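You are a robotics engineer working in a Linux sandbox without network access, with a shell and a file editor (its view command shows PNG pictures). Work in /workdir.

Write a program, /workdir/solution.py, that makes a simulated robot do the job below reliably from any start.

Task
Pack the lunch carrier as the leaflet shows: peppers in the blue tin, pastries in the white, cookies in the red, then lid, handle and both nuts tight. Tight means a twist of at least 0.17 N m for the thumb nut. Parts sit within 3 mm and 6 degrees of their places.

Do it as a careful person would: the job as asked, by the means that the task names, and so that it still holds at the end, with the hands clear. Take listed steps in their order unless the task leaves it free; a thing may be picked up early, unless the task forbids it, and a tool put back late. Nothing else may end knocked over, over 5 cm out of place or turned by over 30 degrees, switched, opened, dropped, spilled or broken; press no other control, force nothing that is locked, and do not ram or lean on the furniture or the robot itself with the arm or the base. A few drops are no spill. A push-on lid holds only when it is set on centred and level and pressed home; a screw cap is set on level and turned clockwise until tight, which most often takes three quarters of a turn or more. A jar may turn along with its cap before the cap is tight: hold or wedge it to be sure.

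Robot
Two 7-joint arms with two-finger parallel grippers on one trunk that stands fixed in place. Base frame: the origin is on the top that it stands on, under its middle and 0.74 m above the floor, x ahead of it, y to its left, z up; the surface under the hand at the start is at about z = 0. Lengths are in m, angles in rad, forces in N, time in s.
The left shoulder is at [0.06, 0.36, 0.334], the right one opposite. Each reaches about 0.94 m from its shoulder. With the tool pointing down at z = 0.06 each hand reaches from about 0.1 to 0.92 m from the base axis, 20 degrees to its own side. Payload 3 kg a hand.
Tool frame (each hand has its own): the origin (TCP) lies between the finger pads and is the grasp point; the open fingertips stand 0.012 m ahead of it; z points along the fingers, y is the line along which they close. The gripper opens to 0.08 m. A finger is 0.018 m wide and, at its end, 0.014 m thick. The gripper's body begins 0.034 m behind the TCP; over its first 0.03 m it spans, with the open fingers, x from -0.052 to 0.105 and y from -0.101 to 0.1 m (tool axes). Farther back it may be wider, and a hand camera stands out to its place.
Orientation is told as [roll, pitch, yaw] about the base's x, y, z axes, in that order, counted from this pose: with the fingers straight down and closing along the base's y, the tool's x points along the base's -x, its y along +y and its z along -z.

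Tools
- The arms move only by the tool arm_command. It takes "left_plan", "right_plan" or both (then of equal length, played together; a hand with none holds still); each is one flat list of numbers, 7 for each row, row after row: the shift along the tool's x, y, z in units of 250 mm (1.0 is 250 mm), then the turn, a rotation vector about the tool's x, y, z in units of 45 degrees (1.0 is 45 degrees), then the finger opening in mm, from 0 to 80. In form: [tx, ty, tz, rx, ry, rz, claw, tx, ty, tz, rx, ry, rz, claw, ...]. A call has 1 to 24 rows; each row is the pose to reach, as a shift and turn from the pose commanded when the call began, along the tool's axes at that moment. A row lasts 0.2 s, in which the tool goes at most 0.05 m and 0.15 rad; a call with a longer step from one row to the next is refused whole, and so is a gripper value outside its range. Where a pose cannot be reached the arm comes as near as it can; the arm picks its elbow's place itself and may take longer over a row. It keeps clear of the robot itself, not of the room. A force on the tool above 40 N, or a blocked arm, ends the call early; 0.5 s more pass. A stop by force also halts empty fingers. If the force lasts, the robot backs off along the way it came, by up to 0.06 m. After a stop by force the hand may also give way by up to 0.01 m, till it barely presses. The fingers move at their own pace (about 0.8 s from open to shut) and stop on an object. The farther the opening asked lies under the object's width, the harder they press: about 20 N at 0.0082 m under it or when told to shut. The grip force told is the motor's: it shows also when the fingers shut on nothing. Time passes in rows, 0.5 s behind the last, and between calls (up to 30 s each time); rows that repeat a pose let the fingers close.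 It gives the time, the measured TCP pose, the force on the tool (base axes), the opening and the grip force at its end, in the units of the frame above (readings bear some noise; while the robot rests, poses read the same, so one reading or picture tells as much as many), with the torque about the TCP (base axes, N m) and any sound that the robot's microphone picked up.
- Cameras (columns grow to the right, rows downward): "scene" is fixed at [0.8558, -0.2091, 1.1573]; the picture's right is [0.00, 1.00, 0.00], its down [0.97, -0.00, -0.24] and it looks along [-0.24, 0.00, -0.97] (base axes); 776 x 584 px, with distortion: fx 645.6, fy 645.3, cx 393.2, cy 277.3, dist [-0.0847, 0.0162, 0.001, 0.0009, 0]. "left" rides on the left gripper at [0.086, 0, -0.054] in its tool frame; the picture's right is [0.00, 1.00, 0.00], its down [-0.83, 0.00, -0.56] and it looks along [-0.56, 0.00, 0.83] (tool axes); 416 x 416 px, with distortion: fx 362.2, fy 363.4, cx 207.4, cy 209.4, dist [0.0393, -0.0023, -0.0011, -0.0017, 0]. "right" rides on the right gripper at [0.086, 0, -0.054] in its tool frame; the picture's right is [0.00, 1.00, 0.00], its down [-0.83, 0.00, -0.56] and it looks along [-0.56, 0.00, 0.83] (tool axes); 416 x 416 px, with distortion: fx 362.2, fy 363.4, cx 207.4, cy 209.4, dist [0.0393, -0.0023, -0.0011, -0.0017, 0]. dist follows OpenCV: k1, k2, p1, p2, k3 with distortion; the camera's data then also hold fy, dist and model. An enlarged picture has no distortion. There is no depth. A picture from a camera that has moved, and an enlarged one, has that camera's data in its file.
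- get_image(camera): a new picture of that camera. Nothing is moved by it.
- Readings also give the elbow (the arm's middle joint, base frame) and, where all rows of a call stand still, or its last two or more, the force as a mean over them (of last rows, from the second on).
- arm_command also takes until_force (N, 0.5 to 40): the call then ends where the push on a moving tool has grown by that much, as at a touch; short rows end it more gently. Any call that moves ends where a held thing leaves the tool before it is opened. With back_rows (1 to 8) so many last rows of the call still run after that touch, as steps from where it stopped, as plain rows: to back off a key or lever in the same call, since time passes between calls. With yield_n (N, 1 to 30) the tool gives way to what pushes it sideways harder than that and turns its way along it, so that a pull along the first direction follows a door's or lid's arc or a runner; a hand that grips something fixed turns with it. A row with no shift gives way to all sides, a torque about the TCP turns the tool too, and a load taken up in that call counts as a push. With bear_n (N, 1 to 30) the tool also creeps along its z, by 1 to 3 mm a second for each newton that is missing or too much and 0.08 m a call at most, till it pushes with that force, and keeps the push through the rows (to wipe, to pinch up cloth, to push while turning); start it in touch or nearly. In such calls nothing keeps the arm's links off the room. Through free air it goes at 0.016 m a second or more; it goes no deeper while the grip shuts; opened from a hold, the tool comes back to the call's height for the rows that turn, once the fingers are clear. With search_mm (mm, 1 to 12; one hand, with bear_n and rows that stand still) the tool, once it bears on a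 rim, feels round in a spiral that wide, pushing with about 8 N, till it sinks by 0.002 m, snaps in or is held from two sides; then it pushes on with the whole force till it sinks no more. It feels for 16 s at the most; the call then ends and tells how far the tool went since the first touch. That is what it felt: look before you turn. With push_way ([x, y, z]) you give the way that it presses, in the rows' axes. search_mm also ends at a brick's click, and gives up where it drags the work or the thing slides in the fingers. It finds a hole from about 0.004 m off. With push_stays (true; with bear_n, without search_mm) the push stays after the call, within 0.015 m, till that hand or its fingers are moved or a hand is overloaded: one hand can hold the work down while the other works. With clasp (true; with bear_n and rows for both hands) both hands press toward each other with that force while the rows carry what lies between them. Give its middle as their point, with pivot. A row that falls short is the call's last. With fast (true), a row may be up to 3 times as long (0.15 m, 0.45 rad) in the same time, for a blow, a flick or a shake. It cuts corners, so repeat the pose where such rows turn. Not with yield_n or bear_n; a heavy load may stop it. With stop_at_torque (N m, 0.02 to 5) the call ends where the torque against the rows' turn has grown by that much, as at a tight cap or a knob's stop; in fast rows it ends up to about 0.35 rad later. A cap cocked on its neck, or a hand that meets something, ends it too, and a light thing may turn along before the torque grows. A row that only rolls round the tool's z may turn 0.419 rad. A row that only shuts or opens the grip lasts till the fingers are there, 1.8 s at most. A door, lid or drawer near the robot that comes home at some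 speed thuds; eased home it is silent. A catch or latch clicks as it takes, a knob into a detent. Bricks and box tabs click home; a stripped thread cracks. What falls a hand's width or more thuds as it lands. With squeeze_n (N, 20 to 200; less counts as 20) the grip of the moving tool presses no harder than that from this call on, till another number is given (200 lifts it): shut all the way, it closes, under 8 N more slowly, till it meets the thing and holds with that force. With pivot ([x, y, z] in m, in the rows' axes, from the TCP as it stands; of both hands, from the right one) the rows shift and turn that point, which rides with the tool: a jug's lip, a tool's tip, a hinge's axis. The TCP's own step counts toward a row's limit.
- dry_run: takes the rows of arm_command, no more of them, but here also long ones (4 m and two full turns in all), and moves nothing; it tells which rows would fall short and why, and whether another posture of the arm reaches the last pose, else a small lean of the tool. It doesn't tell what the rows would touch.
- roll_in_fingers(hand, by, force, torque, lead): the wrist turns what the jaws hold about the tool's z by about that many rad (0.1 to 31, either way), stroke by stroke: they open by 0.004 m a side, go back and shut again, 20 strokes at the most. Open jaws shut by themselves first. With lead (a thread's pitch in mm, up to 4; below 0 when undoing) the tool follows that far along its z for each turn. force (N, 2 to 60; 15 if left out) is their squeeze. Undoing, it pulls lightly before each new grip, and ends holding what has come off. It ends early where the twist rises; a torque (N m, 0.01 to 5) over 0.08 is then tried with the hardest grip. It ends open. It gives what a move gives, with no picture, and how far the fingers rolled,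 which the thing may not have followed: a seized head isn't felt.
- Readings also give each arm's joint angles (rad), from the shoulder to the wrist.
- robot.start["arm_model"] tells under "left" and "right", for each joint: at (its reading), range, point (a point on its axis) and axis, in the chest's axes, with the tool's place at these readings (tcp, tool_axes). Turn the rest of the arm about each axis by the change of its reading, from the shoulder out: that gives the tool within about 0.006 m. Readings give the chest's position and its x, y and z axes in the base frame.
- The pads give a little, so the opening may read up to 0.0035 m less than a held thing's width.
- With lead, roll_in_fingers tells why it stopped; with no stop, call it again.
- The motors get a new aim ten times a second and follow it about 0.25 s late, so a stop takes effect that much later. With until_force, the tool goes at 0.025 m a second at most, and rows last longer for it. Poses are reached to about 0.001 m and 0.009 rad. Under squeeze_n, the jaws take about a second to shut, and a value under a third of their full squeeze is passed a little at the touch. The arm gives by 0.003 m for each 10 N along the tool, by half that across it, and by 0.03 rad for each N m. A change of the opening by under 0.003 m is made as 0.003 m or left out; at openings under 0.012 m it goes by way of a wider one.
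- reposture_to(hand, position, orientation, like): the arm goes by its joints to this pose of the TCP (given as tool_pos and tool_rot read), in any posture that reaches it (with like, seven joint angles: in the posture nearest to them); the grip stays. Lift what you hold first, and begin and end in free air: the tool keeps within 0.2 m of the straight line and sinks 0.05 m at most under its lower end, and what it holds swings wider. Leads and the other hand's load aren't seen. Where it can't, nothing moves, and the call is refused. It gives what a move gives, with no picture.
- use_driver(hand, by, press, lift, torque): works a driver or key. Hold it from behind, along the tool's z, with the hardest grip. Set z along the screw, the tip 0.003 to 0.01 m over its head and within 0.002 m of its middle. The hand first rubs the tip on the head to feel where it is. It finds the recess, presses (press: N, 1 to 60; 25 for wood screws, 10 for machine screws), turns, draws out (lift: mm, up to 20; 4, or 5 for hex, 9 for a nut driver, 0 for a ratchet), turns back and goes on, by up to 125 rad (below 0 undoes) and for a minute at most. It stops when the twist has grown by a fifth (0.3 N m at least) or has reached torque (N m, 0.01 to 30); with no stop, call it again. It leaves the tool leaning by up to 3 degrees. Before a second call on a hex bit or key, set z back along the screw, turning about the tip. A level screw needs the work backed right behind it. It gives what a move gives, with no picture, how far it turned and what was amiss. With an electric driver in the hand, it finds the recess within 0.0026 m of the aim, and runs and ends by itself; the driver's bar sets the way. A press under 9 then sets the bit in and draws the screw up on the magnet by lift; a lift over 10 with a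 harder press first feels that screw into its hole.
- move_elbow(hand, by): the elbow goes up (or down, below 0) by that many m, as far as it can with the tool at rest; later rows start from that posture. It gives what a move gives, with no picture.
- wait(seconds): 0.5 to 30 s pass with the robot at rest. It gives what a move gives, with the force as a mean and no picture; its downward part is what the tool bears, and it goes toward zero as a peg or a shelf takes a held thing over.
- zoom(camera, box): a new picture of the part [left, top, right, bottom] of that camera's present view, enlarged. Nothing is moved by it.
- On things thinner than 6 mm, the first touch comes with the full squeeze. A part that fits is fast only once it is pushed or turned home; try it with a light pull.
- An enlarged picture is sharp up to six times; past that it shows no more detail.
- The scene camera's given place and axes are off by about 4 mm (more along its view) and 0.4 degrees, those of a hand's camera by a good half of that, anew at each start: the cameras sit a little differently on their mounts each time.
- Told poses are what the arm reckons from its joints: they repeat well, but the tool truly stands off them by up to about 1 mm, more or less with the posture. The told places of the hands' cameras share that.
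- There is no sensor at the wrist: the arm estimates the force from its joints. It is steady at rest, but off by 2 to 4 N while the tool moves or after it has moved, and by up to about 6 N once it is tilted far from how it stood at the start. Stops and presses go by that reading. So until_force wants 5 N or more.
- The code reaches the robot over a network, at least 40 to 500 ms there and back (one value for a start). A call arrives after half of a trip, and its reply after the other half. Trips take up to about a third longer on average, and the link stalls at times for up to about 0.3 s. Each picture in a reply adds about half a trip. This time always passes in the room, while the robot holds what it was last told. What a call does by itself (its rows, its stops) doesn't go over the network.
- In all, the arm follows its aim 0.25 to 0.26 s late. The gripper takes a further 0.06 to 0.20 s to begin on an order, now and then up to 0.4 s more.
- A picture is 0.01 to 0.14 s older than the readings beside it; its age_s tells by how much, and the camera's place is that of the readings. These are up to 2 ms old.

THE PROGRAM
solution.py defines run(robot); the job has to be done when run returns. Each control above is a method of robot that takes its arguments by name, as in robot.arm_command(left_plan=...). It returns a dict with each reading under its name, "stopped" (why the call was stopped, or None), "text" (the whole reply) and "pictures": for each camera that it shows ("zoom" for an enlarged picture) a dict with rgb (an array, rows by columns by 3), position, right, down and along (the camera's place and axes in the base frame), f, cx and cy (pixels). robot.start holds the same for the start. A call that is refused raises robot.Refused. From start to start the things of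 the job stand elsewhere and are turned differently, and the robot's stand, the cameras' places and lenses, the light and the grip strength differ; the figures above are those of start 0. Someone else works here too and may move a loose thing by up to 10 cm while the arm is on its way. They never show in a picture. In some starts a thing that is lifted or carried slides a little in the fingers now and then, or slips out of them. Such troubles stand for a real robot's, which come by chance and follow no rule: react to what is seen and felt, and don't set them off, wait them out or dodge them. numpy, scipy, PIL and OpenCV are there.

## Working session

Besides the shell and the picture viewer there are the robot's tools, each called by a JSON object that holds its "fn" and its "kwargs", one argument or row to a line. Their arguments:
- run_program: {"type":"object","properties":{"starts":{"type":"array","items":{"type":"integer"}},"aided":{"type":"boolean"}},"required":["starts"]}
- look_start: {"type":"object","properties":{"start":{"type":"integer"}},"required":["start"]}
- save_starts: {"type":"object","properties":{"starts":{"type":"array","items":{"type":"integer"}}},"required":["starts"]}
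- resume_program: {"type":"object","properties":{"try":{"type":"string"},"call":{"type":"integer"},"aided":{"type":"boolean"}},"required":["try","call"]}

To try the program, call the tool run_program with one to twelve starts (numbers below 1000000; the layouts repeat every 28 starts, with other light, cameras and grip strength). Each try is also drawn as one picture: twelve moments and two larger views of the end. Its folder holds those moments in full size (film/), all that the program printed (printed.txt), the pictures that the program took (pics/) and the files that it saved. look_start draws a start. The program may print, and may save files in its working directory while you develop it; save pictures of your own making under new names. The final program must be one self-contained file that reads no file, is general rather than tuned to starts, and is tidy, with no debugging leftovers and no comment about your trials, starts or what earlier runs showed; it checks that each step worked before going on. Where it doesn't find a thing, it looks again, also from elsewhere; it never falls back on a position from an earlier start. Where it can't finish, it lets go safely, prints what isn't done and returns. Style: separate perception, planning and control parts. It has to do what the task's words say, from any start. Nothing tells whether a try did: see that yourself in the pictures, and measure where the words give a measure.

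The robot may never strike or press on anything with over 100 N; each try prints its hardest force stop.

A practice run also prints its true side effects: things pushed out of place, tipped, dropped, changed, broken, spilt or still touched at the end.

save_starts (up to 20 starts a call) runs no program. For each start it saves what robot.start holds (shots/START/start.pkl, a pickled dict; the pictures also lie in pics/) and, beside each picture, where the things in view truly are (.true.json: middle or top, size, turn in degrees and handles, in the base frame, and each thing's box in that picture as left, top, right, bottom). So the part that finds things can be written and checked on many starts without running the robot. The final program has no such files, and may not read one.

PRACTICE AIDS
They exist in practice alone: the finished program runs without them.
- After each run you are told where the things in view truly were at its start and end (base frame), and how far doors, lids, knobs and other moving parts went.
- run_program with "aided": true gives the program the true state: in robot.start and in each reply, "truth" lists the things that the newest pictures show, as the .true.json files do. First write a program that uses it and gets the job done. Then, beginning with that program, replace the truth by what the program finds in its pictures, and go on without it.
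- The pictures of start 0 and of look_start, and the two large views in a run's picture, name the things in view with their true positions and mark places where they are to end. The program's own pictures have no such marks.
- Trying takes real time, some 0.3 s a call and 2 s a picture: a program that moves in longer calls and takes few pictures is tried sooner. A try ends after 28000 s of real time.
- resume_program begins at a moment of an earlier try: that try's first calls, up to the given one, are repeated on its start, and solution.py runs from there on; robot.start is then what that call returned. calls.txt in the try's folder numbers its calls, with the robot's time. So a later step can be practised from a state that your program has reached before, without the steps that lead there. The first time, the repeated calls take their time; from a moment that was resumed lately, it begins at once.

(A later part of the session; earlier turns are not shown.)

```bash
cd /workdir; cat src/d_plan.py
```

```text
# ======================================================================================================
# Planning: routes and viewpoints
# ======================================================================================================

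ROW_SHIFT, ROW_TURN, ROW_ROLL = 0.045, 0.135, 0.4  # the most that a row may do
HEADROOM = 15 * MM


def attitude(heading, lean=0.0):
    """Tool axes for a hand whose camera faces along the heading; a positive lean swings the camera up."""
    return turn(Z, heading) @ turn(Y, lean) @ DOWN


def heading_of(tool):
    return Pose(R=tool.R @ DOWN).yaw


def bearing(vector):
    return float(np.arctan2(vector[1], vector[0]))


def eye_pose(target, distance, heading, slant):
    """The tool pose from which the camera looks at the target, by `slant` off the vertical."""
    axes = attitude(heading, CAMERA_TILT - slant)
    return Pose(target - distance * axes @ CAMERA.R[:, 2] - axes @ CAMERA_AT, axes)


class Terrain:
    """The height of whatever stands on the table, with each thing widened by a margin."""
    LOW, HIGH = REACH_LOW - 0.15, REACH_HIGH + 0.15

    def __init__(self, bodies, margin):
        self.step = np.clip(margin / 3, 0.7 * MM, 4 * MM)
        self.heights = np.zeros(((self.HIGH - self.LOW) / self.step).astype(int), np.float32)
        for body in bodies:
            for solid in body.shape.solids:
                self.add(solid, body.pose, margin)

    def cells(self, points):
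        return np.clip(((points[:, :2] - self.LOW) / self.step).round().astype(int), 0, np.array(self.heights.shape) - 1)

    def add(self, solid, pose, margin):
        points = pose(solid.points)
        first, last = self.cells(np.array([points.min(0) - margin, points.max(0) + margin]))
        window = np.s_[first[0]:last[0] + 1, first[1]:last[1] + 1]
        places = np.stack(np.mgrid[window], -1) * self.step + self.LOW - pose.p[:2]
        normals = solid.planes[:, :3] @ pose.R.T
        slack = margin * np.hypot(normals[:, 0], normals[:, 1]) - solid.planes[:, 3] - places @ normals[:, :2].T
        upper = normals[:, 2] > -1e-4
        top = (slack[..., upper] / np.maximum(normals[upper, 2], 1e-4)).min(-1)
        covered = top >= (slack[..., ~upper] / normals[~upper, 2]).max(-1)
        if solid.floor is not None:
            top[np.linalg.norm(places, axis=-1) < TIN_INSIDE * MM - margin] = solid.floor * MM
        self.heights[window] = np.maximum(self.heights[window], np.where(covered, top + pose.p[2], 0))

    def gap(self, points):
        """How far the points may sink before one of them touches; below zero, how far they must rise."""
        return float((points[:, 2] - self.heights[tuple(self.cells(points).T)]).min())


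def straight(start, *goals, pace=1.0):
    """Rows along straight lines through the goals."""
    route = []
    for goal in goals:
        distance, angle = start.gap(goal)
        count = int(max(distance / ROW_SHIFT, angle / ROW_TURN) / pace) + 1
        route += [start.toward(goal, (k + 1) / count) for k in range(count)]
        start = goal
    return route


def sweep(start, goal, swing, count):
    """Poses from the start to the goal, with the heading swung by the given angle on the way."""
    unswung = goal.turned(turn(Z, -swing))
    return [start.toward(unswung, share).turned(turn(Z, swing * share)) for share in np.linspace(0, 1, count + 1)]


def transit(start, goal, swing, terrain, hull):
    """Rows from the start to the goal that take the points `hull(pose)` over the terrain, and no higher."""
    distance, angle = start.gap(goal.turned(turn(Z, -swing)))
    poses = sweep(start, goal, swing, int(max(distance / 0.02, (angle + abs(swing)) / 0.12)) + 1)
    needed = np.array([pose.p[2] + max(0, HEADROOM - terrain.gap(hull(pose))) for pose in poses])
    needed = np.maximum(needed, np.maximum(np.r_[needed[1:], 0], np.r_[0, needed[:-1]]) - 5 * MM)
    apart = np.abs(np.arange(len(poses))[:, None] - np.arange(len(poses)))
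    needed = (needed - apart * 0.025).max(1)
    heights = np.minimum(np.maximum.accumulate(needed), np.maximum.accumulate(needed[::-1])[::-1])
    raised = [Pose((*pose.p[:2], height), pose.R) for pose, height in zip(poses, heights)]
    route, fine = [start], straight(start, *raised, goal, pace=0.2)
    for pose, following in zip(fine, fine[1:]):
        distance, angle = route[-1].gap(following)
        if distance > ROW_SHIFT or angle > ROW_TURN:
            route.append(pose)
    return route[1:] + [goal]


def watch_posts(frame, side):
    """Two poses from which the hand of a side (1 is left, -1 right) can watch the other one work on the carrier."""
    return [eye_pose(frame.pose.p + Z * ROD_TOP * MM, 0.42, -side * heading * DEG, 60 * DEG) for heading in (60, 120)]


# ======================================================================================================
# Planning: the places on the carrier, and grips
# ======================================================================================================

SEATS = {'blue tin': 4.5, 'white tin': 55.5, 'red tin': 94.5, 'lid': 125.0, 'handle': 151.0, 'nut': 154.8}
THREAD_START = 160.0
QUADRANTS = [(22.5, 22.5), (-22.5, -22.5), (-22.5, 22.5), (22.5, -22.5)]
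FILLINGS = {  # each tin's food, and the places in it
    'blue tin': ('pepper', QUADRANTS),
    'white tin': ('pastry', [(27.5, 0), (-27.5, 0)]),
    'red tin': ('cookie', QUADRANTS),
}
FOODS = [food for food, _ in FILLINGS.values()]
HEADINGS = np.arange(0, 360, 15) * DEG
FOOD_YAWS = np.array([0, -10, 10, -20, 20, -30, 30]) * DEG
STROKE = 110 * DEG  # how far the fingers can turn a nut beside the handle


@dataclass
class Place:
    """Where a part belongs, in millimetres over the frame or over the topmost tin, and its possible yaws there."""
    kind: str
    spot: tuple
    yaws: tuple
    on_tin: bool = False

    def base(self, table):
        return table.top if self.on_tin else table.frame

    def poses(self, table):
        return [self.base(table).pose @ Pose(np.array(self.spot) * MM, turn(Z, yaw)) for yaw in self.yaws]

    def rest(self, table):
        """The height at which the part stops when it is lowered; a nut stops where the thread begins."""
        return THREAD_START * MM if self.kind == 'nut' else self.poses(table)[0].p[2]

    def entry(self, table):
        """The height of the part's base at which it meets the rods, or the lid its tin."""
        if self.kind == 'lid':
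            return self.rest(table) + TIN_FOOT * MM
        return (ROD_TOP - TIN_HEIGHT.get(self.kind, LUG_BOTTOM) + LUG_BOTTOM) * MM

    def nearest(self, table, pose):
        return min(self.poses(table), key=lambda target: target.gap(pose)[1])

    def error(self, table, body):
        """How far a body is from this place, and by what angle."""
        target = self.nearest(table, body.pose)
        angle = body.pose.tilt if body.shape.round else target.gap(body.pose)[1]
        return np.linalg.norm(target(body.shape.centre) - body.centre), angle


def leaflet_order():
    """All places, in the order in which the leaflet fills them. A food's x points to the middle of its tin."""
    both_ways, places = (0, np.pi), []
    for tin, (food, spots) in FILLINGS.items():
        places.append(Place(tin, (0, 0, SEATS[tin]), both_ways))
        places += [Place(food, (x, y, TIN_FLOOR), bearing((-x, -y)) + FOOD_YAWS, on_tin=True) for x, y in spots]
    places.append(Place('lid', (0, 0, SEATS['lid'] - SEATS['red tin']), HEADINGS, on_tin=True))
    places.append(Place('handle', (0, 0, SEATS['handle']), both_ways))
    return places + [Place('nut', (side * ROD_X, 0, SEATS['nut']), both_ways) for side in SIDES]


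@dataclass
class Hold:
    """How a part is held, in millimetres and degrees."""
    width: float
    claw: float  # the opening to ask for; food is soft or brittle, and is barely squeezed
    height: float  # of the TCP over the part's base
    inset: float = 0.0  # of the TCP toward the tin's middle, so that the fingertips clear its wall
    lean: float = 0.0  # of the hand toward the tin's middle, so that it clears the rods


HOLDS = {
    'pepper': Hold(39, 35, 33, 6.2, 13), 'pastry': Hold(50, 47, 21, 7, 6), 'cookie': Hold(40, 37, 16.5, 6, 6),
    'nut': Hold(24.6, 0, 15.5), 'lid': Hold(25.4, 0, 27), 'handle': Hold(15.5, 0, 36.2),
    **{name: Hold(8, 0, height - 5) for name, height in TIN_HEIGHT.items()},
}
FOOD_DROP = 24 * MM  # the most that food may fall into its place, where the fingers can't follow it down


@dataclass
class Grip:
    """The tool's pose in a part's frame, the part's width there, and how much less this grip is liked."""
    pose: Pose
    width: float
    cost: float = 0.0
    play: float = 13 * MM

    @property
    def wide(self):
        """The opening on the way to the part."""
        return min(self.width + self.play, 80 * MM)

    @property
    def slack(self):
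        """The opening that just lets go of the part."""
        return self.width + 2.7 * MM


def usual_grips(kind):
    """The grips by which a part is put into the carrier; for round parts, those at one heading."""
    hold = HOLDS[kind]
    point, width = Z * hold.height * MM, hold.width * MM
    if kind in TIN_HEIGHT:
        wall = (TIN_INSIDE + TIN_OUTSIDE) / 2 * MM * Y
        return [Grip(Pose(point + side * wall, attitude(heading)), width) for side in SIDES for heading in (0, np.pi)]
    if kind == 'handle':
        return [Grip(Pose(point, turn(X, roll * DEG) @ attitude(heading)), width, abs(roll) / 8)
                for roll in (0, -12, 12, -24, 24) for heading in (0, np.pi)]
    if kind in FOODS:
        point, lean = point + X * hold.inset * MM, hold.lean * DEG
        return [Grip(Pose(point, attitude(heading, sign * lean)), width, flipped + cramped, play * MM)
                for heading, sign, flipped in ((0, 1, 0), (np.pi, -1, 2)) for play, cramped in ((13, 0), (4, 9))]
    return [Grip(Pose(point, DOWN), width)]


def righting_grips(body, offsets=((0, 0), (3, 3), (6, 7))):
    """Grips that close along the level axis about which a fallen part must turn to stand.

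    The offsets move the grip toward the part's top and away from the table.
    """
    height, width = (24, 72) if body.kind == 'handle' else (HOLDS[body.kind].height * 0.73, HOLDS[body.kind].width)
    up = body.pose.R.T @ Z
    away = turn(Z, np.sign(up[1]) * np.pi / 2 if body.kind == 'handle' else bearing(up))
    leans = np.arange(0, body.pose.tilt + 2 * DEG, 4 * DEG)
    return [Grip(Pose(away @ (raised, 0, height + along) * MM, away @ turn(Y, lean) @ turn(Z, flip) @ DOWN),
                 width * MM, raised / 4)
            for lean, flip, (along, raised) in itertools.product(leans, (0, np.pi), offsets)]


def cramped_grips(body):
    """Slanted, shallow and narrow variants of the plain grips, good enough to move a part out of a tight corner."""
    if body.fallen:
        plain = sorted(righting_grips(body, [(2, 3.5)]), key=lambda grip: (body.pose.R @ grip.pose.R)[2, 2])[:2]
    elif body.kind in TIN_HEIGHT:
        plain = [Grip(Pose(R=turn(Z, angle * DEG)) @ grip.pose, grip.width, abs(angle) / 30)
                 for grip in usual_grips(body.kind) for angle in (0, -45, 45)]
    else:
        hold = HOLDS[body.kind]
        plain = [Grip(Pose(Z * hold.height * MM, attitude(heading)), hold.width * MM)
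                 for heading in (0, np.pi)[:1 if body.shape.round else 2]]
    variants = itertools.product(plain, (0, -16, 16, -32, 32), (0, -4, 4), (0, 3, 5.8), (13, 5))
    return [Grip(grip.pose @ Pose(np.array([aside, 0, -back]) * MM, turn(Y, lean * DEG)), grip.width,
                 grip.cost + abs(lean) / 16 + abs(aside) / 4 + back + (13 - play) / 4, play * MM)
            for grip, lean, aside, back, play in variants]


class Room:
    """Judges how much room the hand has among some bodies when it comes straight down."""
    MARGINS, COSTS, CLEARANCE = (7 * MM, 4 * MM, 2 * MM), (0.0, 1.5, 5.0), 1.2 * MM

    def __init__(self, bodies):
        self.terrains = [Terrain(bodies, margin) for margin in self.MARGINS]

    def cost(self, points):
        """Nothing for ample room, more for less, and infinity where the points don't fit."""
        fits = (cost for cost, terrain in zip(self.COSTS, self.terrains) if terrain.gap(points) > self.CLEARANCE)
        return next(fits, np.inf)

    def rise(self, points):
        """How far the points must rise to fit."""
        return max(0.0, self.CLEARANCE - self.terrains[-1].gap(points))


@dataclass
class Transfer:
    """One way to move a part: with which arm and grip, from where, and to where."""
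    arm: object
    grip: Grip
    origin: Pose
    target: Pose

    @property
    def pick(self):
        return self.origin @ self.grip.pose

    @property
    def release(self):
        return self.target @ self.grip.pose


def transfers(arms, body, grips, targets, others, drop=0.0):
    """The ways to bring a body to a target, or to at most `drop` over it, that leave room for the hand. Best first."""
    room, own = Room(others), Room([body])
    origins = [body.pose.spun(angle) for angle in HEADINGS] if body.shape.round and not body.fallen else [body.pose]
    swings = (-STROKE / 2, STROKE / 2) if body.kind == 'nut' else (0,)

    def picks(arm, grip):
        for origin in origins:
            tool = origin @ grip.pose
            hull = arm.hull(tool, grip.wide)
            cost = room.cost(hull) + own.cost(hull) + arm.strain(tool)
            if cost < np.inf:
                yield 8 * arms.index(arm) + grip.cost + cost + arm.duration(arm.tool, tool), origin

    def releases(arm, grip):
        for number, target in enumerate(targets):
            tool = target @ grip.pose
            hull = arm.hull(tool, grip.slack)
            rise = room.rise(hull)
            if rise <= drop:
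                cost = room.cost(hull + Z * (rise + 1e-4)) + max(arm.strain(tool.spun(swing)) for swing in swings)
                yield cost + rise / (4 * MM) + (0.4 * number if drop else 0), target

    starts = [(arm, grip, list(picks(arm, grip))) for arm in arms for grip in grips]
    starts = sorted((start for start in starts if start[2]), key=lambda start: min(cost for cost, _ in start[2]))
    whole = ((arm, grip, firsts, list(releases(arm, grip))) for arm, grip, firsts in starts)
    ways = []
    for arm, grip, firsts, seconds in itertools.islice((entry for entry in whole if entry[3]), 24):
        for (first, origin), (second, target) in itertools.product(firsts, seconds):
            way = Transfer(arm, grip, origin, target)
            ways.append((first + second + arm.duration(way.pick, way.release), way))
    return [way for cost, way in sorted(ways, key=lambda entry: entry[0]) if cost < np.inf]


def release_pose(arm, target, carrier):
    """The tool pose at which to let go of food: as deep as the opened fingers fit, if need be a little off the wall."""
    terrain, options = Terrain(carrier, 1.5 * MM), []
    for inward in (0, 0.6 * MM, 1.2 * MM):
        tool = arm.bringing(target @ Pose(X * inward))
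        rise = max(0, -terrain.gap(arm.hull(tool, arm.transfer.grip.slack))) + Room.CLEARANCE
        options.append((rise + 4 * inward, tool.raised(rise)))
    return min(options, key=lambda option: option[0])[1]


def free_spots(table, body, radius):
    """Points on the mats where the body would have nothing within the radius, the roomiest first."""
    spots = np.vstack([mat.pose(corners(*(np.linspace(-reach, reach, 7) for reach in
                                          (mat.shape.solids[0].points.max(0)[:2] - radius) / MM), (MAT_TOP,)))
                       for mat in table.mats])
    skins = np.vstack([other.skin[::5, :2] for other in table.bodies(but=body) if other not in table.mats])
    room = np.array([np.linalg.norm(skins - spot[:2], axis=1).min() for spot in spots])
    return [spots[k] for k in np.argsort(-room) if room[k] > radius + 15 * MM]
```

```bash
cd /workdir; cat src/e_control.py
```

```text
# ======================================================================================================
# Control: routes to arm commands
# ======================================================================================================

ROWS_PER_CALL = 24
WRIST_MIDDLE, WRIST_SPAN = -45 * DEG, 164 * DEG  # the last joint's range, to either side of its middle
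TOUCH = 6.0  # newtons
HOVER = (ROD_TOP + 14) * MM  # the height of a part's base over the carrier, before it goes down


class Mishap(Exception):
    """A step did not go as planned."""


class Arm:
    """One arm: its latest readings, its camera and what it carries."""

    def __init__(self, robot, side):
        self.robot, self.side = robot, side
        self.sign = 1 if side == 'left' else -1
        self.shoulder = np.array(robot.start['chest position']) + robot.start['arm_model'][side]['point'][0]
        self.lens = robot.start['pictures'][side]
        self.parking = Pose(self.shoulder + (0.42, self.sign * 0.14, 0.02), DOWN)
        self.mount = None  # the correction of the camera's told place, once it is calibrated
        self.other = None
        self.load = None  # the carried body, with its pose in the tool frame
        self.transfer = None  # how it was taken
        self.read(robot.start)
        self.aim, self.claw = self.tool, self.opening  # what the arm and the fingers were last told

    def read(self, reply):
        angles = Rotation.from_euler('xyz', reply[f'{self.side}_tool_rot'])
        self.tool = Pose(reply[f'{self.side}_tool_pos'], angles.as_matrix() @ DOWN)
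        self.opening = reply[f'{self.side}_gripper_width']
        self.squeeze = reply[f'{self.side}_gripper_force']
        self.torque = np.array(reply[f'{self.side}_ft_torque'])
        self.joints = np.array(reply[f'{self.side}_joint angles'])

    @property
    def carried(self):
        return self.load and self.load.at(self.tool @ self.load.pose)

    @property
    def pinching(self):
        """Whether the fingers have stopped on something."""
        return self.squeeze > 1.5 and self.opening > self.claw + 0.5 * MM

    def hold(self, body):
        self.load = body.at(self.tool.inverse() @ body.pose)

    def bringing(self, target):
        """The tool pose that brings the load to a pose. A round load keeps the spin at which it was taken."""
        return target @ self.load.pose.inverse()

    def hull(self, tool, opening=None):
        """Points all over the hand and under the arm's links; with no opening given, over the load too."""
        axis, back = tool.R[:, 2], tool(-Z * WRIST_BACK)
        forearm = elbow_between(self.shoulder, back) - back
        wrist = back + WRIST_OFFSET * unit(forearm - forearm @ axis * axis)
        links = np.linspace(wrist, elbow_between(self.shoulder, wrist), 6)
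        points = [(links[:, None] + LINK_BALL).reshape(-1, 3), tool(hand_skin(opening or max(self.opening, self.claw)))]
        if self.load and opening is None:
            points.append(tool(self.load.skin))
        return np.vstack(points)

    def distance(self, point):
        return float(np.linalg.norm((point - self.shoulder)[:2]))

    def wrist(self, tool):
        """About how far the last joint would stand off the middle of its range at a pose."""
        return wrap(self.sign * (heading_of(tool) - bearing(tool.p - self.shoulder)) - WRIST_MIDDLE)

    def swing(self, goal):
        """By how much the heading must change on the way to the goal, keeping within the wrist's range."""
        now = self.joints[6] - WRIST_MIDDLE
        now += wrap(self.wrist(self.tool) - now)
        sideways = wrap(bearing(goal.p - self.shoulder) - bearing(self.tool.p - self.shoulder))
        return self.sign * (self.wrist(goal) - now) + sideways

    def duration(self, start, goal):
        return 0.2 * max(np.linalg.norm(goal.p - start.p) / ROW_SHIFT, abs(self.wrist(goal) - self.wrist(start)) / ROW_TURN)

    def strain(self, tool):
        """A charge, comparable to seconds, for a pose near the arm's limits."""
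        stretch = np.linalg.norm(tool(-Z * WRIST_BACK) - self.shoulder)
        return np.inf if stretch > 0.84 else 30 * max(0, abs(self.wrist(tool)) - WRIST_SPAN + 0.35) + 100 * max(0, stretch - 0.72)

    def is_at(self, goal, distance=6 * MM, angle=2 * DEG):
        return all(np.less(self.tool.gap(goal), (distance, angle)))

    def plan(self, route):
        """A route's poses as rows, counted from the last aim. A number in a route sets the fingers."""
        rows, back, pose, claw, spin = [], self.aim.inverse(), self.aim, self.claw, np.zeros(3)
        for item in route:
            pose, claw = (item, claw) if isinstance(item, Pose) else (pose, item)
            step = back @ pose
            short = turn_vector(step.R)
            spin = min(short, short - 2 * np.pi * unit(short), key=lambda option: np.linalg.norm(option - spin))
            rows.append([*step.p / 0.25, *spin / (45 * DEG), float(np.clip(claw / MM, 0, 80))])
        return rows

    def reaches(self, goal):
        """Whether the arm can get over a pose and then down to it."""
        lead = Pose((*goal.p[:2], max(goal.p[2] + 0.05, 0.21)), goal.R)
        route = sweep(self.tool, lead, self.swing(lead), 10)[1:] + [goal]
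        reply = self.robot.dry_run(**{f'{self.side}_plan': np.ravel(self.plan(route)).tolist()})
        return 'fall short' not in reply['text']

    def run(self, route, **options):
        """Play a route. Returns why it was stopped, if it was."""
        return play({self: route}, **options)

    def go(self, *goals, pace=1.0, **options):
        """Go straight through some poses. Returns why the move was stopped, if it was."""
        for _ in range(3):
            stopped = self.run(straight(self.aim, *goals, pace=pace), **options)
            if not slipped(stopped):
                return stopped
            goals = goals[-1:]
        raise Mishap('the grip does not hold')

    def rise(self, height, pace=1.0):
        if self.go(self.aim.raised(height), pace=pace):
            raise Mishap('the hand is held down')

    def clear_off(self):
        """Go straight up until the load is higher than the rods, or the empty hand higher than the whole carrier."""
        missing = (HOVER if self.load else HOVER + 25 * MM) - self.hull(self.tool)[:, 2].min()
        if missing > 2 * MM:
            self.rise(missing)

    def feel(self, *goals, force=TOUCH):
        """Go straight through some poses, slowly. Returns whether a touch of that force ended the move."""
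        return bool(self.go(*goals, pace=0.5, until_force=force))

    def grip(self, kind):
        """Close on a part. Food is held by the opening alone, which is asked for again where the fingers overshoot."""
        claw = HOLDS[kind].claw * MM
        for _ in range(3):
            self.run([claw], squeeze_n=20 if kind in FOODS else 200)
            if self.opening > claw - 1.5 * MM:
                break

    def let_go(self, opening):
        self.run([opening])
        self.load = self.transfer = None

    def roll(self, start, angle):
        """Rows that only turn the tool about its own axis; clockwise, seen from above, for a positive angle."""
        count = int(abs(angle) / ROW_ROLL) + 1
        return [start.spun(angle * (k + 1) / count) for k in range(count)]

    def blinds(self):
        return [(solid, pose, 2 * MM) for solid, pose in hand_pieces(self.tool, self.opening)]

    def look(self, centre=None, radius=None):
        """A picture from the hand's camera; enlarged round a ball, if one is given."""
        if centre is None:
            picture = self.robot.get_image(camera=self.side)['pictures'][self.side]
        else:
            seen = (self.tool @ CAMERA @ (self.mount or Pose())).inverse()(centre)
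            depth, edge = max(seen[2], 0.03), min(self.lens['rgb'].shape[:2])
            half = np.clip(self.lens['f'] * radius / depth * np.linalg.norm(seen) / depth, edge / 12, edge / 2)
            middle = np.clip(seen[:2] / depth * self.lens['f'] + (self.lens['cx'], self.lens['cy']), half, edge - half)
            box = np.r_[middle - half, middle + half].round().astype(int).tolist()
            picture = self.robot.zoom(camera=self.side, box=box)['pictures']['zoom']
        return View(picture, self.mount, self.blinds()[:2 * len(FINGER)] + self.other.blinds())


def slipped(stopped):
    """Whether a call ended because the grip went slack. A light grip does that without losing its load, too."""
    return 'left the tool' in (stopped or '')


def play(routes, **options):
    """Play one call's worth of the routes of one or both arms together. Returns why it was stopped, if it was."""
    plans = {arm: arm.plan(route[:ROWS_PER_CALL]) for arm, route in routes.items()}
    count = max(map(len, plans.values()))
    flat = {f'{arm.side}_plan': np.ravel(rows + rows[-1:] * (count - len(rows))).tolist() for arm, rows in plans.items()}
    reply = next(iter(plans)).robot.arm_command(**flat, **options)
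    for arm, rows in plans.items():
        arm.read(reply)
        arm.other.read(reply)
        last = np.array(rows[-1])
        arm.aim, arm.claw = arm.aim @ Pose(last[:3] * 0.25, turn(last[3:6], 45 * DEG)), last[6] * MM
        on_course = not reply['stopped'] and arm.is_at(arm.aim, 2 * MM, DEG)
        arm.aim = arm.aim.toward(arm.tool, 0.35 if on_course else 1)  # the joints move in steps, so readings scatter
    return reply['stopped']


# ======================================================================================================
# Control: what the two arms do together, guided by their cameras
# ======================================================================================================

TOURS = (  # what the left and the right camera look at: x, y, the distance, and the slant in degrees
    [((0.48, 0.15, 0.56, 15), (0.46, -0.42, 0.60, 22)), ((0.52, 0.25, 0.45, 0), (0.48, -0.28, 0.52, 0)),
     ((0.52, 0.03, 0.45, 0), (0.50, -0.52, 0.52, 0))],
    [((0.62, 0.00, 0.45, 15), (0.58, -0.60, 0.50, 15)), ((0.60, 0.40, 0.45, 15), (0.55, -0.20, 0.45, 15)),
     ((0.42, 0.35, 0.50, 0), (0.34, -0.30, 0.50, 0))],
)


class Crew:
    """Both arms, and what they know of the table."""

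    def __init__(self, robot):
        self.robot = robot
        self.left, self.right = self.arms = Arm(robot, 'left'), Arm(robot, 'right')
        self.left.other, self.right.other = self.right, self.left
        self.table = Table()

    def travel(self, goals):
        """Take one or both hands through free air to their goals."""
        terrain = Terrain(self.table.bodies(), 15 * MM)
        for _ in range(8):
            routes = {arm: transit(arm.aim, goal, arm.swing(goal), terrain, arm.hull) for arm, goal in goals.items()
                      if not arm.is_at(goal, 3 * MM, DEG)}
            stopped = routes and play(routes)
            if slipped(stopped):
                for arm in routes:
                    if arm.load:
                        self.check_load(arm)
            elif stopped:
                raise Mishap(f'a move was stopped: {stopped}')
            elif all(len(route) <= ROWS_PER_CALL for route in routes.values()):
                break
        if not all(arm.is_at(goal, 15 * MM, 4 * DEG) for arm, goal in goals.items()):
            raise Mishap('a hand did not get to its goal')

    def post(self, arm):
        return min(watch_posts(self.table.frame, arm.sign), key=lambda post: arm.duration(arm.tool, post))

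    def make_way(self, arm, points):
        """Take the other hand out of the way of this one, which is going to work at some points."""
        def clear(pose):
            return all(arm.sign * (point - pose.p)[1] > 0.08 and np.linalg.norm((point - pose.p)[:2]) > 0.24 for point in points)

        if not clear(arm.other.tool):
            posts = sorted(watch_posts(self.table.frame, -arm.sign), key=lambda post: arm.other.duration(arm.other.tool, post))
            self.travel({arm.other: next(filter(clear, posts), arm.other.parking)})

    def watch(self, arm, centre, radius, count):
        """Pictures from one or both of an arm's watch posts."""
        views = []
        for post in sorted(watch_posts(self.table.frame, arm.sign), key=lambda post: arm.duration(arm.tool, post))[:count]:
            if not arm.is_at(post, 20 * MM, 4 * DEG):
                self.travel({arm: post})
            views.append(arm.look(centre, radius))
        return views

    def survey(self):
        """Look the table over, from a second set of places too if need be, and find everything anew."""
        shots = []
        for tour in TOURS:
            for stop in tour:
                self.travel({arm: eye_pose(np.array([x, y, 0]), distance, 0, slant * DEG)
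                             for arm, (x, y, distance, slant) in zip(self.arms, stop)})
                shots += [(arm, arm.look()) for arm in self.arms]
            views = [view for _, view in shots]
            if self.table.locate_carrier(views):
                for arm, view in shots:
                    view.mount = arm.mount or self.calibrate(arm)
                if self.table.locate_parts(views):
                    return
        if not self.table.carrier:
            raise Mishap('the frame is not to be seen')

    def calibrate(self, arm):
        """Find how a camera sits on its mount, by looking at the frame from three sides."""
        frame, views = self.table.frame, []
        self.make_way(arm, [frame.centre + 0.2 * side * Y for side in SIDES])
        for turned, distance in ((80, 0.25), (0, 0.32), (-80, 0.25)):
            heading = bearing(frame.centre - arm.shoulder) + arm.sign * turned * DEG
            self.travel({arm: eye_pose(frame.centre, distance, heading, CAMERA_TILT)})
            views.append(arm.look(frame.centre, 0.115))
        fit_well([frame], views, [RESTING], 6 * MM, calibrate=True)
        if frame.quality < PRESENT:
            raise Mishap('the frame is not where it was seen')
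        arm.mount = views[0].mount
        return arm.mount

    def look_round(self, centre, distance):
        """Two pictures of a spot from above, taken from two sides by the nearer arm."""
        arm = min(self.arms, key=lambda arm: arm.distance(centre))
        self.make_way(arm, [centre - 0.1 * arm.sign * Y])
        views, ahead = [], bearing(centre - arm.shoulder)
        for heading in sorted((ahead - 50 * DEG, ahead + 50 * DEG), key=lambda heading: abs(wrap(heading - heading_of(arm.tool)))):
            self.travel({arm: eye_pose(centre, distance, heading, 30 * DEG)})
            views.append(arm.look())
        return views

    def inspect(self, body):
        """Look at a part on the table, or round where it lay, and note how it lies now."""
        others = [other for other in self.table.bodies(but=body) if other not in self.table.mats]
        found = find(self.look_round(body.centre, 0.24 + body.shape.radius), {body.kind: 1}, self.table.mats, others)
        if not found:
            raise Mishap(f'the {body.kind} is not where it was seen')
        body.pose = found[0].pose

    def choose(self, body, grips, targets, drop=0.0):
        """The best way to bring a body to one of the targets that an arm can really go, if there is any."""
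        favourite = self.right if body.kind in (*TIN_HEIGHT, 'lid') else self.left
        verdicts = {}

        def within_reach(way, pose):
            key = (way.arm, *pose.p.round(4), *pose.R.round(3).ravel())
            if key not in verdicts and len(verdicts) < 40:
                self.make_way(way.arm, [way.pick.p, way.target.p])
                verdicts[key] = way.arm.reaches(pose)
            return verdicts.get(key)

        ways = transfers((favourite, favourite.other), body, grips, targets, self.table.bodies(but=body), drop)
        return next((way for way in ways if within_reach(way, way.release) and within_reach(way, way.pick)), None)

    def pick(self, body, way):
        """Take a part up. Returns False, with its pose corrected, if it doesn't lie as was thought."""
        arm, grip = way.arm, way.grip
        lead = (70 if body.kind in TIN_HEIGHT else 45) * MM
        self.make_way(arm, [way.pick.p])
        arm.claw = grip.wide
        self.travel({arm: way.pick.raised(lead)})
        others = [other for other in self.table.bodies(but=body) if other not in self.table.fixtures]
        seen = refit(body.at(way.origin), [arm.look()], None if self.table.lodges(body) else self.table.mats, others)
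        pick = seen.pose @ grip.pose
        if seen.quality < PRESENT:
            self.inspect(body)
            return False
        body.pose = seen.pose
        if any(np.greater(pick.gap(way.pick), (7 * MM, 10 * DEG))):
            return False
        if arm.feel(pick.raised(lead - 15 * MM), pick):
            raise Mishap(f'the fingers met something on their way down to the {body.kind}')
        arm.grip(body.kind)
        self.table.loose.remove(body)
        arm.hold(seen.at(seen.pose.shifted(arm.tool.R[:, 1] * ((arm.tool.p - pick.p) @ arm.tool.R[:, 1]))))
        arm.transfer = Transfer(arm, grip, seen.pose, way.target)
        arm.rise(25 * MM, pace=0.4)
        self.check_load(arm)
        return True

    def check_load(self, arm):
        """See that the load is still in the fingers, and how. Returns by what angle it has turned in them."""
        held, view = arm.carried, arm.look()
        fit_well([held], [view], [belief((2.5, 0.5, 2.5), (1.5, 4, 1.5), arm.tool.R)], 4 * MM)
        if held.quality * paint_match(held, [view]) < PRESENT:
            raise Mishap(f'the {held.kind} is not in the fingers')
        turned = held.pose.gap(arm.carried.pose)[1]
        arm.hold(held)
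        return turned

    def set_down(self, arm, target):
        """Stand the load on the table."""
        self.make_way(arm, [target.p])
        self.travel({arm: arm.bringing(target).raised(25 * MM)})
        arm.feel(arm.bringing(target).raised(MM))
        self.table.loose.append(arm.load.at(target))
        arm.let_go(arm.transfer.grip.wide)
        arm.rise(40 * MM)

    def free_hands(self):
        """Put back what a hand holds, and take both hands up and away from what they were at."""
        for arm in self.arms:
            if arm.load and arm.pinching:
                origin = arm.load.at(arm.transfer.origin)
                if self.table.lodges(origin):
                    spot = free_spots(self.table, origin, origin.shape.radius)[0]
                    origin = origin.at(Pose(spot, turn(Z, origin.pose.yaw)))
                arm.clear_off()
                self.set_down(arm, origin.pose)
            elif arm.load or arm.pinching:
                arm.let_go(arm.opening + 4 * MM)
            arm.clear_off()

    def gauge(self, arm, views, base):
        """Measure the load and a part of the carrier in the same pictures, so that the cameras' errors cancel."""
        held, seen = arm.carried, base.at(base.pose)
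        scenery = [body for body in self.table.carrier if body is not base]
        fit_well([held, seen], views, [belief((2.5, 0.8, 2.5), (1.5, 4, 2.5), arm.tool.R), STANDING], 3.5 * MM, scenery)
        if seen.quality < PRESENT:
            raise Mishap('the carrier is not where it was seen')
        if held.quality < PRESENT:
            raise Mishap(f'the {held.kind} is not in the fingers')
        arm.hold(held)
        self.table.follow(base, seen.pose)
```

```bash
cd /workdir; cat src/f_job.py; cat dev/wrap.py; cat dev/build.py
```

```text
# ======================================================================================================
# The job
# ======================================================================================================

ATTEMPTS = 4
ALLOWED_SHIFT, ALLOWED_TURN = 3 * MM, 6 * DEG
TIGHT = 0.3  # newton metres, well over what counts as tight
MOST_STROKES = 30


class Packer(Crew):
    """The steps of the leaflet."""

    def fetch(self, place):
        """Take up a part for a place, standing it up first if it has fallen over. Returns the arm that holds it."""
        inspected = set()
        for _ in range(8):
            spare = [body for body in self.table.loose if body.kind == place.kind]
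            if not spare:
                raise Mishap(f'no {place.kind} is to be seen')
            lodged = [body for body in spare if self.table.lodges(body)]
            body = min(lodged or spare, key=lambda body: body.pose.tilt + np.linalg.norm(body.centre - self.table.frame.centre))
            if body.pose.tilt > 3 * DEG and body not in inspected and not lodged:
                self.inspect(body)
                inspected.add(body)
            grips = righting_grips(body) if body.fallen else usual_grips(body.kind)
            drop = FOOD_DROP if body.kind in FOODS and not body.fallen else 0.0
            way = self.choose(body, grips, place.poses(self.table), drop)
            if not way:
                self.rearrange(body)
            elif self.pick(body, way):
                return way.arm
        raise Mishap(f'no {place.kind} could be taken up')

    def rearrange(self, body):
        """Stand a part upright on a free spot; if the hand can't, at least move it there as it lies."""
        spots = free_spots(self.table, body, body.shape.radius + 5 * MM)[:6]
        upright = [Pose(spot, turn(Z, yaw)) for spot in spots for yaw in HEADINGS[::2]]
        way = self.choose(body, righting_grips(body) if body.fallen else cramped_grips(body), upright)
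        if not way and body.fallen:
            lying = [at_rest(body.at(Pose(pose.p, pose.R @ body.pose.R)), self.table.mats).pose for pose in upright]
            way = self.choose(body, cramped_grips(body), lying)
        if not way:
            raise Mishap(f'there is no room for the hand at the {body.kind}')
        if self.pick(body, way):
            self.set_down(way.arm, way.target)

    def target(self, arm, place):
        return place.nearest(self.table, arm.transfer.target)

    def over(self, arm, place, height):
        """The tool pose that holds the load over its place, with its base at a height."""
        target = self.target(arm, place)
        return arm.bringing(target.raised(height - target.p[2]))

    def fill(self, place):
        """Put a piece of food into the topmost tin."""
        arm, tin = self.fetch(place), self.table.top
        self.travel({arm: self.over(arm, place, HOVER), arm.other: self.post(arm.other)})
        side_view = self.watch(arm.other, (tin.centre + arm.tool.p) / 2, 0.12, 1)
        self.gauge(arm, [arm.look(), *side_view], tin)
        goal = release_pose(arm, self.target(arm, place), self.table.carrier)
        if arm.feel(goal.raised(HOVER - goal.p[2]), goal):
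            raise Mishap(f'the {place.kind} met something on its way into the {tin.kind}')
        arm.let_go(arm.transfer.grip.slack)
        arm.clear_off()
        self.confirm(place, [arm.look(tin.centre, 0.085)])

    def line_up(self, arm, place):
        """Hold the load over its place, and measure how it stands to the part that it must meet."""
        self.travel({arm: self.over(arm, place, HOVER), arm.other: self.post(arm.other)})
        if place.kind == 'nut':
            views = [arm.look(), *self.watch(arm.other, arm.carried.pose.p - Z * 20 * MM, 50 * MM, 2)]
        else:
            views = self.watch(arm.other, self.table.frame.pose.p + Z * 0.155, 0.105, 2)
        self.gauge(arm, views, place.base(self.table))

    def stack(self, place):
        """Slip a tin, the handle or a nut over the rods, or set the lid on its tin."""
        arm = self.fetch(place)
        seat, entry = self.target(arm, place).p[2], place.entry(self.table)
        for _ in range(ATTEMPTS):
            self.line_up(arm, place)
            inside = max(entry - 10 * MM, place.rest(self.table) + 2 * MM)
            if not arm.feel(self.over(arm, place, HOVER - 4 * MM), self.over(arm, place, inside)):
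                if self.check_load(arm) < 4 * DEG:
                    break
            arm.clear_off()
        else:
            raise Mishap(f'the {place.kind} does not go on')
        arm.feel(arm.aim.raised(seat - 4 * MM - arm.carried.pose.p[2]), force=10)
        if arm.carried.pose.p[2] > place.rest(self.table) + 4 * MM:
            raise Mishap(f'the {place.kind} sticks on its way down')
        if place.kind == 'nut':
            return self.tighten(arm, place)
        arm.let_go(arm.transfer.grip.wide)
        arm.clear_off()
        self.confirm(place, self.watch(arm.other, place.poses(self.table)[0].p + Z * 0.01, 0.11, 2))

    def tighten(self, arm, place):
        """Turn the nut in the fingers down its rod, stroke by stroke, until it resists twice in a row."""
        seat = self.target(arm, place)
        middle = Pose((*arm.carried.pose.p[:2], seat.p[2]), seat.R) @ arm.transfer.grip.pose
        wide = arm.transfer.grip.width + 6 * MM
        arm.run(arm.roll(arm.aim, STROKE / 2))
        arm.let_go(wide)
        arm.go(middle.spun(STROKE / 2))
        stops = 0
        for _ in range(MOST_STROKES):
            rows = arm.roll(arm.aim, turn_vector(arm.aim.R.T @ middle.spun(-STROKE / 2).R)[2])
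            arm.run([wide, *rows, rows[-1], 0.0], squeeze_n=200)
            stops = stops + 1 if arm.run(arm.roll(arm.aim, STROKE), stop_at_torque=TIGHT) else 0
            if stops == 2:
                break
        arm.let_go(wide)
        arm.clear_off()
        self.confirm(place, self.watch(arm.other, seat.p, 0.06, 2))

    def confirm(self, place, views):
        """Check in some pictures that a part sits in its place, and note it as packed."""
        base = place.base(self.table)
        part, seen = Body(place.kind, place.poses(self.table)[0]), base.at(base.pose)
        scenery = [body for body in self.table.carrier if body is not base]
        fit_well([part, seen], views, [LOOSE if len(views) > 1 else STANDING, STANDING], 3.5 * MM, scenery)
        if seen.quality < PRESENT:
            raise Mishap('the carrier is not where it was seen')
        self.table.follow(base, seen.pose)
        shift, angle = place.error(self.table, part)
        if part.quality * paint_match(part, views, scenery) < PRESENT or shift > ALLOWED_SHIFT or angle > ALLOWED_TURN:
            raise Mishap(f'the {place.kind} does not sit in its place')
        self.table.carrier.append(part.at(part.pose.levelled(place.poses(self.table)[0].p[2])))

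    def recover(self, place):
        """Free the hands and take stock after a mishap. Returns whether the place has been filled after all."""
        self.free_hands()
        self.survey()
        self.table.loose = [body for body in self.table.loose if not self.table.lodges(body)]
        if sum(body.kind == place.kind for body in self.table.loose + self.table.carrier) < PARTS[place.kind]:
            spot = place.poses(self.table)[0]
            views = self.look_round(spot.p + Z * 0.02, 0.3)
            try:
                self.confirm(place, views)
                return True
            except Mishap:
                self.table.loose += filter(None, [find_lodged(views, place.kind, spot, self.table.carrier)])
        return False

    def pack(self, place):
        """Fill a place, trying again after mishaps. Returns whether it worked."""
        for attempt in range(ATTEMPTS):
            try:
                if not (attempt and self.recover(place)):
                    (self.fill if place.kind in FOODS else self.stack)(place)
                return True
            except (Mishap, self.robot.Refused) as trouble:
                print(f'While packing a {place.kind}: {trouble}.')
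        return False

    def retire(self):
        """Let go of everything and take both hands away from the table."""
        self.free_hands()
        self.travel({arm: arm.parking for arm in self.arms})


def run(robot):
    packer, places = Packer(robot), leaflet_order()
    try:
        packer.survey()
        while places and packer.pack(places[0]):
            places.pop(0)
        packer.retire()
    except (Mishap, robot.Refused) as trouble:
        print(f'Giving up: {trouble}.')
    print('Not packed: ' + ', '.join(place.kind for place in places) if places else 'The carrier is packed.')


# ---------------------------------------------------------------- development wrapper
import base64, pickle, time, sys, traceback
np.set_printoptions(precision=2, suppress=True, linewidth=200)
CALLS, CLOCK, SHOT = [0], [0.0], [0]
def fmt(b): return f"{b.kind} p={np.round(b.pose.p*1000,2)} yaw={b.pose.yaw/DEG:.1f} tilt={b.pose.tilt/DEG:.1f} q={b.quality:.2f}"
LOG, TRUTH = open('log.txt', 'w'), open('truth.txt', 'w')
def log(*a): print(f'[{CALLS[0]:4d} {CLOCK[0]:6.1f}]', *a, file=LOG, flush=True)
def say(*a): log(*a); print(f'[{CALLS[0]} {CLOCK[0]:.0f}]', *a)
def draw(view, bodies, scenery=(), k=2):
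    im = cv2.resize(np.ascontiguousarray(view.rgb[:, :, ::-1]), None, fx=k, fy=k, interpolation=cv2.INTER_CUBIC)
    for b in bodies:
        P, N = contours(view, b, blinds_of([o for o in (*bodies, *scenery) if o is not b]))
        for u in (view.project(P) if len(P) else ()):
            cv2.circle(im, tuple(np.round(((u + 0.5) * k - 0.5) * 16).astype(int)), 14, (0, 255, 0), -1, cv2.LINE_AA, 4)
    return im
class Spy:
    def __init__(self, robot, start): self._r, self.start, self.Refused = robot, start, robot.Refused
    def __getattr__(self, name):
        def call(**kw):
            r = getattr(self._r, name)(**kw)
            CALLS[0] += 1; CLOCK[0] = r.get('time_s', CLOCK[0])
            if name in ('get_image', 'zoom') and r.get('truth'):
                print(CALLS[0], kw.get('camera'), repr([(t['name'], t.get('centre'), t.get('yaw'), t.get('tilt'), t.get('foot_top_z'), {k: v for k, v in t.items() if k not in ('name', 'centre', 'yaw', 'tilt', 'foot_top_z', 'size', 'box')}) for t in r['truth']]), file=TRUTH, flush=True)
            if name == 'dry_run':
                if 'fall short' in r['text']: log('   dry', list(kw), r['text'][:160].replace('\n', ' '))
            elif name not in ('get_image', 'zoom'):
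                sides = [s for s in ('left', 'right') if f'{s}_plan' in kw or kw.get('hand') == s]
                extra = [l for l in r['text'].splitlines() if not l.startswith(('left', 'right', 'chest', 'time'))]
                log('   ', name[:3], {k: len(v) // 7 if 'plan' in k else v for k, v in kw.items()},
                    *[f"{s[0]} {np.array(r[s + '_tool_pos']) * 1000} h{r[s + '_tool_rot'][2] / DEG:.1f} F{np.array(r[s + '_ft_force'])} Tz{r[s + '_ft_torque'][2]} w{r[s + '_gripper_width'] * 1000:.1f}/{r[s + '_gripper_force']}" for s in sides],
                    (r['stopped'] or '')[-110:], ' '.join(extra)[:200] if not r['stopped'] or len(extra) > 1 else '')
            return r
        return call
def plain(b): return (b.kind, b.pose.p.tolist(), b.pose.R.tolist())
def unplain(t): return Body(t[0], Pose(t[1], t[2]))
def plainview(v):
    return dict(png=cv2.imencode('.png', np.ascontiguousarray(v.rgb))[1], told=(v.told.p, v.told.R), mount=(v.mount.p, v.mount.R), focal=v.focal, middle=v.middle, lens=v.lens,
                blinds=[((FINGER + HAND).index(s), p.p, p.R, m) for s, p, m in v.blinds])
def shown(caller, before, bodies, views, scenery, extra='', **dump):
    SHOT[0] += 1
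    log(f' fit{SHOT[0]:03d}', caller, '|', ' | '.join(f'{fmt(b)} d={(b.centre - a.centre) / MM} r={turn_vector(b.pose.R @ a.pose.R.T) / DEG}' for a, b in zip(before, bodies)),
        'slips', [np.round(v.slip / MM, 1).tolist() for v in views], extra)
    cv2.imwrite(f'fit{SHOT[0]:03d}_{caller}.jpg', np.hstack([cv2.resize(draw(v, bodies, scenery), (832, 832)) for v in views]), [cv2.IMWRITE_JPEG_QUALITY, 88])
    pickle.dump(dict(dump, bodies=[plain(b) for b in before], after=[plain(b) for b in bodies], views=[plainview(v) for v in views], scenery=[plain(b) for b in scenery]), open(f'fit{SHOT[0]:03d}_{caller}.pkl', 'wb'))
_fit_well, _refit = fit_well, refit
def fit_well(bodies, views, beliefs, reach=4 * MM, scenery=(), calibrate=False):
    before, t = [b.at(b.pose) for b in bodies], time.process_time()
    _fit_well(bodies, views, beliefs, reach, scenery, calibrate)
    extra = f'paint {paint_match(bodies[0], views, scenery):.2f} cpu {time.process_time() - t:.1f}' + (f' mount {views[0].mount.p / MM} {turn_vector(views[0].mount.R) / DEG}' if calibrate else '')
    shown(sys._getframe(1).f_code.co_name, before, bodies, views, scenery, extra, beliefs=beliefs, reach=reach)
def refit(body, views, mats, scenery=(), reach=6 * MM):
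    out = _refit(body, views, mats, scenery, reach)
    if sys._getframe(1).f_code.co_name == 'pick': shown('pick', [body], [out], views, scenery, mats=mats and [plain(b) for b in mats])
    return out
def traced(cls, name, describe=lambda *a: ''):
    inner = getattr(cls, name)
    def outer(self, *a, **k):
        log(name, *[x.kind if hasattr(x, 'kind') else x.side if hasattr(x, 'side') else '' for x in a])
        t = time.process_time()
        try: out = inner(self, *a, **k)
        except Mishap as m:
            if not getattr(m, 'told', 0): log('MISHAP in', name, m); m.told = 1
            raise
        text = describe(self, out, *a)
        if text: log(name, '->', text, f'cpu {time.process_time() - t:.1f}')
        return out
    setattr(cls, name, outer)
def way_text(self, w, *a):
    if not w: return 'none'
    return f'{w.arm.side} pick {w.pick.p / MM} h{heading_of(w.pick) / DEG:.0f} lean {angle_between(w.pick.R[:, 2], -Z) / DEG:.0f} release {w.release.p / MM} h{heading_of(w.release) / DEG:.0f} lean {angle_between(w.release.R[:, 2], -Z) / DEG:.0f} gripcost {w.grip.cost}'
traced(Crew, 'choose', way_text)
traced(Crew, 'survey', lambda self, out: '\n' + '\n'.join(fmt(b) for b in self.table.bodies()))
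traced(Crew, 'inspect', lambda self, out, body: fmt(body))
traced(Crew, 'pick', lambda self, out, *a: str(out))
traced(Crew, 'set_down')
traced(Crew, 'gauge', lambda self, out, arm, *a: f'load in tool {arm.load.pose.p / MM} nominal {arm.transfer.grip.pose.inverse().p / MM} rot {turn_vector(arm.load.pose.R @ arm.transfer.grip.pose.R) / DEG}')
traced(Packer, 'confirm', lambda self, out, place, *a: f'rel {place.base(self.table).pose.inverse()(self.table.carrier[-1].pose.p) / MM} want {place.spot} error {place.error(self.table, self.table.carrier[-1])[0] / MM:.1f} mm {place.error(self.table, self.table.carrier[-1])[1] / DEG:.1f} deg')
for _n in ('fetch', 'rearrange', 'fill', 'stack', 'tighten', 'recover', 'retire'):
    if hasattr(Packer, _n): traced(Packer, _n)
def checkpoint(self):
    st = self.left.robot.start
    state = dict(calls=CALLS[0], shot=SHOT[0], table={k: [plain(b) for b in getattr(self.table, k)] for k in ('fixtures', 'loose', 'carrier')},
                 arms={a.side: (a.mount.p.tolist(), a.mount.R.tolist(), float(a.claw)) for a in self.arms},
                 start={'chest position': list(st['chest position']), 'arm_model': st['arm_model'],
                        'lens': {s: {k: st['pictures'][s][k] for k in ('f', 'cx', 'cy')} for s in ('left', 'right')}})
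    open(f'state{len(self.table.carrier):02d}.txt', 'w').write(repr(state))
_pack = Packer.pack
def pack(self, place):
    n = len(self.table.carrier)
    if not any(a.load for a in self.arms): checkpoint(self)
    log('=====', n, place.kind, place.spot)
    if n >= STOP_AT: raise SystemExit
    done = _pack(self, place)
    log('packed' if done else 'FAILED', place.kind)
    return done
Packer.pack = pack
_run = run
def run(robot):
    global leaflet_order
    start = dict(robot.start)
    if STATE:
        if 'left_joint angles' not in start: start = dict(robot.wait(seconds=0.5)); STATE['calls'] += 1
        CALLS[0], SHOT[0] = STATE['calls'], STATE['shot']
        start.update({k: v for k, v in STATE['start'].items() if k != 'lens'})
        start['pictures'] = {s: dict(v, rgb=np.zeros((416, 416, 3))) for s, v in STATE['start']['lens'].items()}
        _survey, _order = Crew.survey, leaflet_order
        def first_survey(self):
            Crew.survey = _survey
            for k, v in STATE['table'].items(): setattr(self.table, k, [unplain(t) for t in v])
            for a in self.arms:
                p, R, a.claw = STATE['arms'][a.side]; a.mount = Pose(p, R)
        Crew.survey = first_survey
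        leaflet_order = lambda: _order()[len(STATE['table']['carrier']) - 1:]
    try: _run(Spy(robot, start))
    except SystemExit: say('stopped as asked')
    except Exception: log(traceback.format_exc()); print(traceback.format_exc()[-300:])
    say('end')
"""build.py [stop_at] [state file] [extra file]"""
import sys, glob
a = sys.argv[1:] + [''] * 3
src = ''.join(open(f).read() for f in sorted(glob.glob('/workdir/src/[a-z]_*.py')))
if a[0] != 'final':
    src += f"\nSTOP_AT = {a[0] or 99}\nSTATE = {open(a[1]).read() if a[1] not in ('', '-') else None}\n"
    if a[2]: src += open(a[2]).read()
    src += open('/workdir/dev/wrap.py').read()
open('/workdir/solution.py', 'w').write(src)
compile(src, 'solution.py', 'exec')
```

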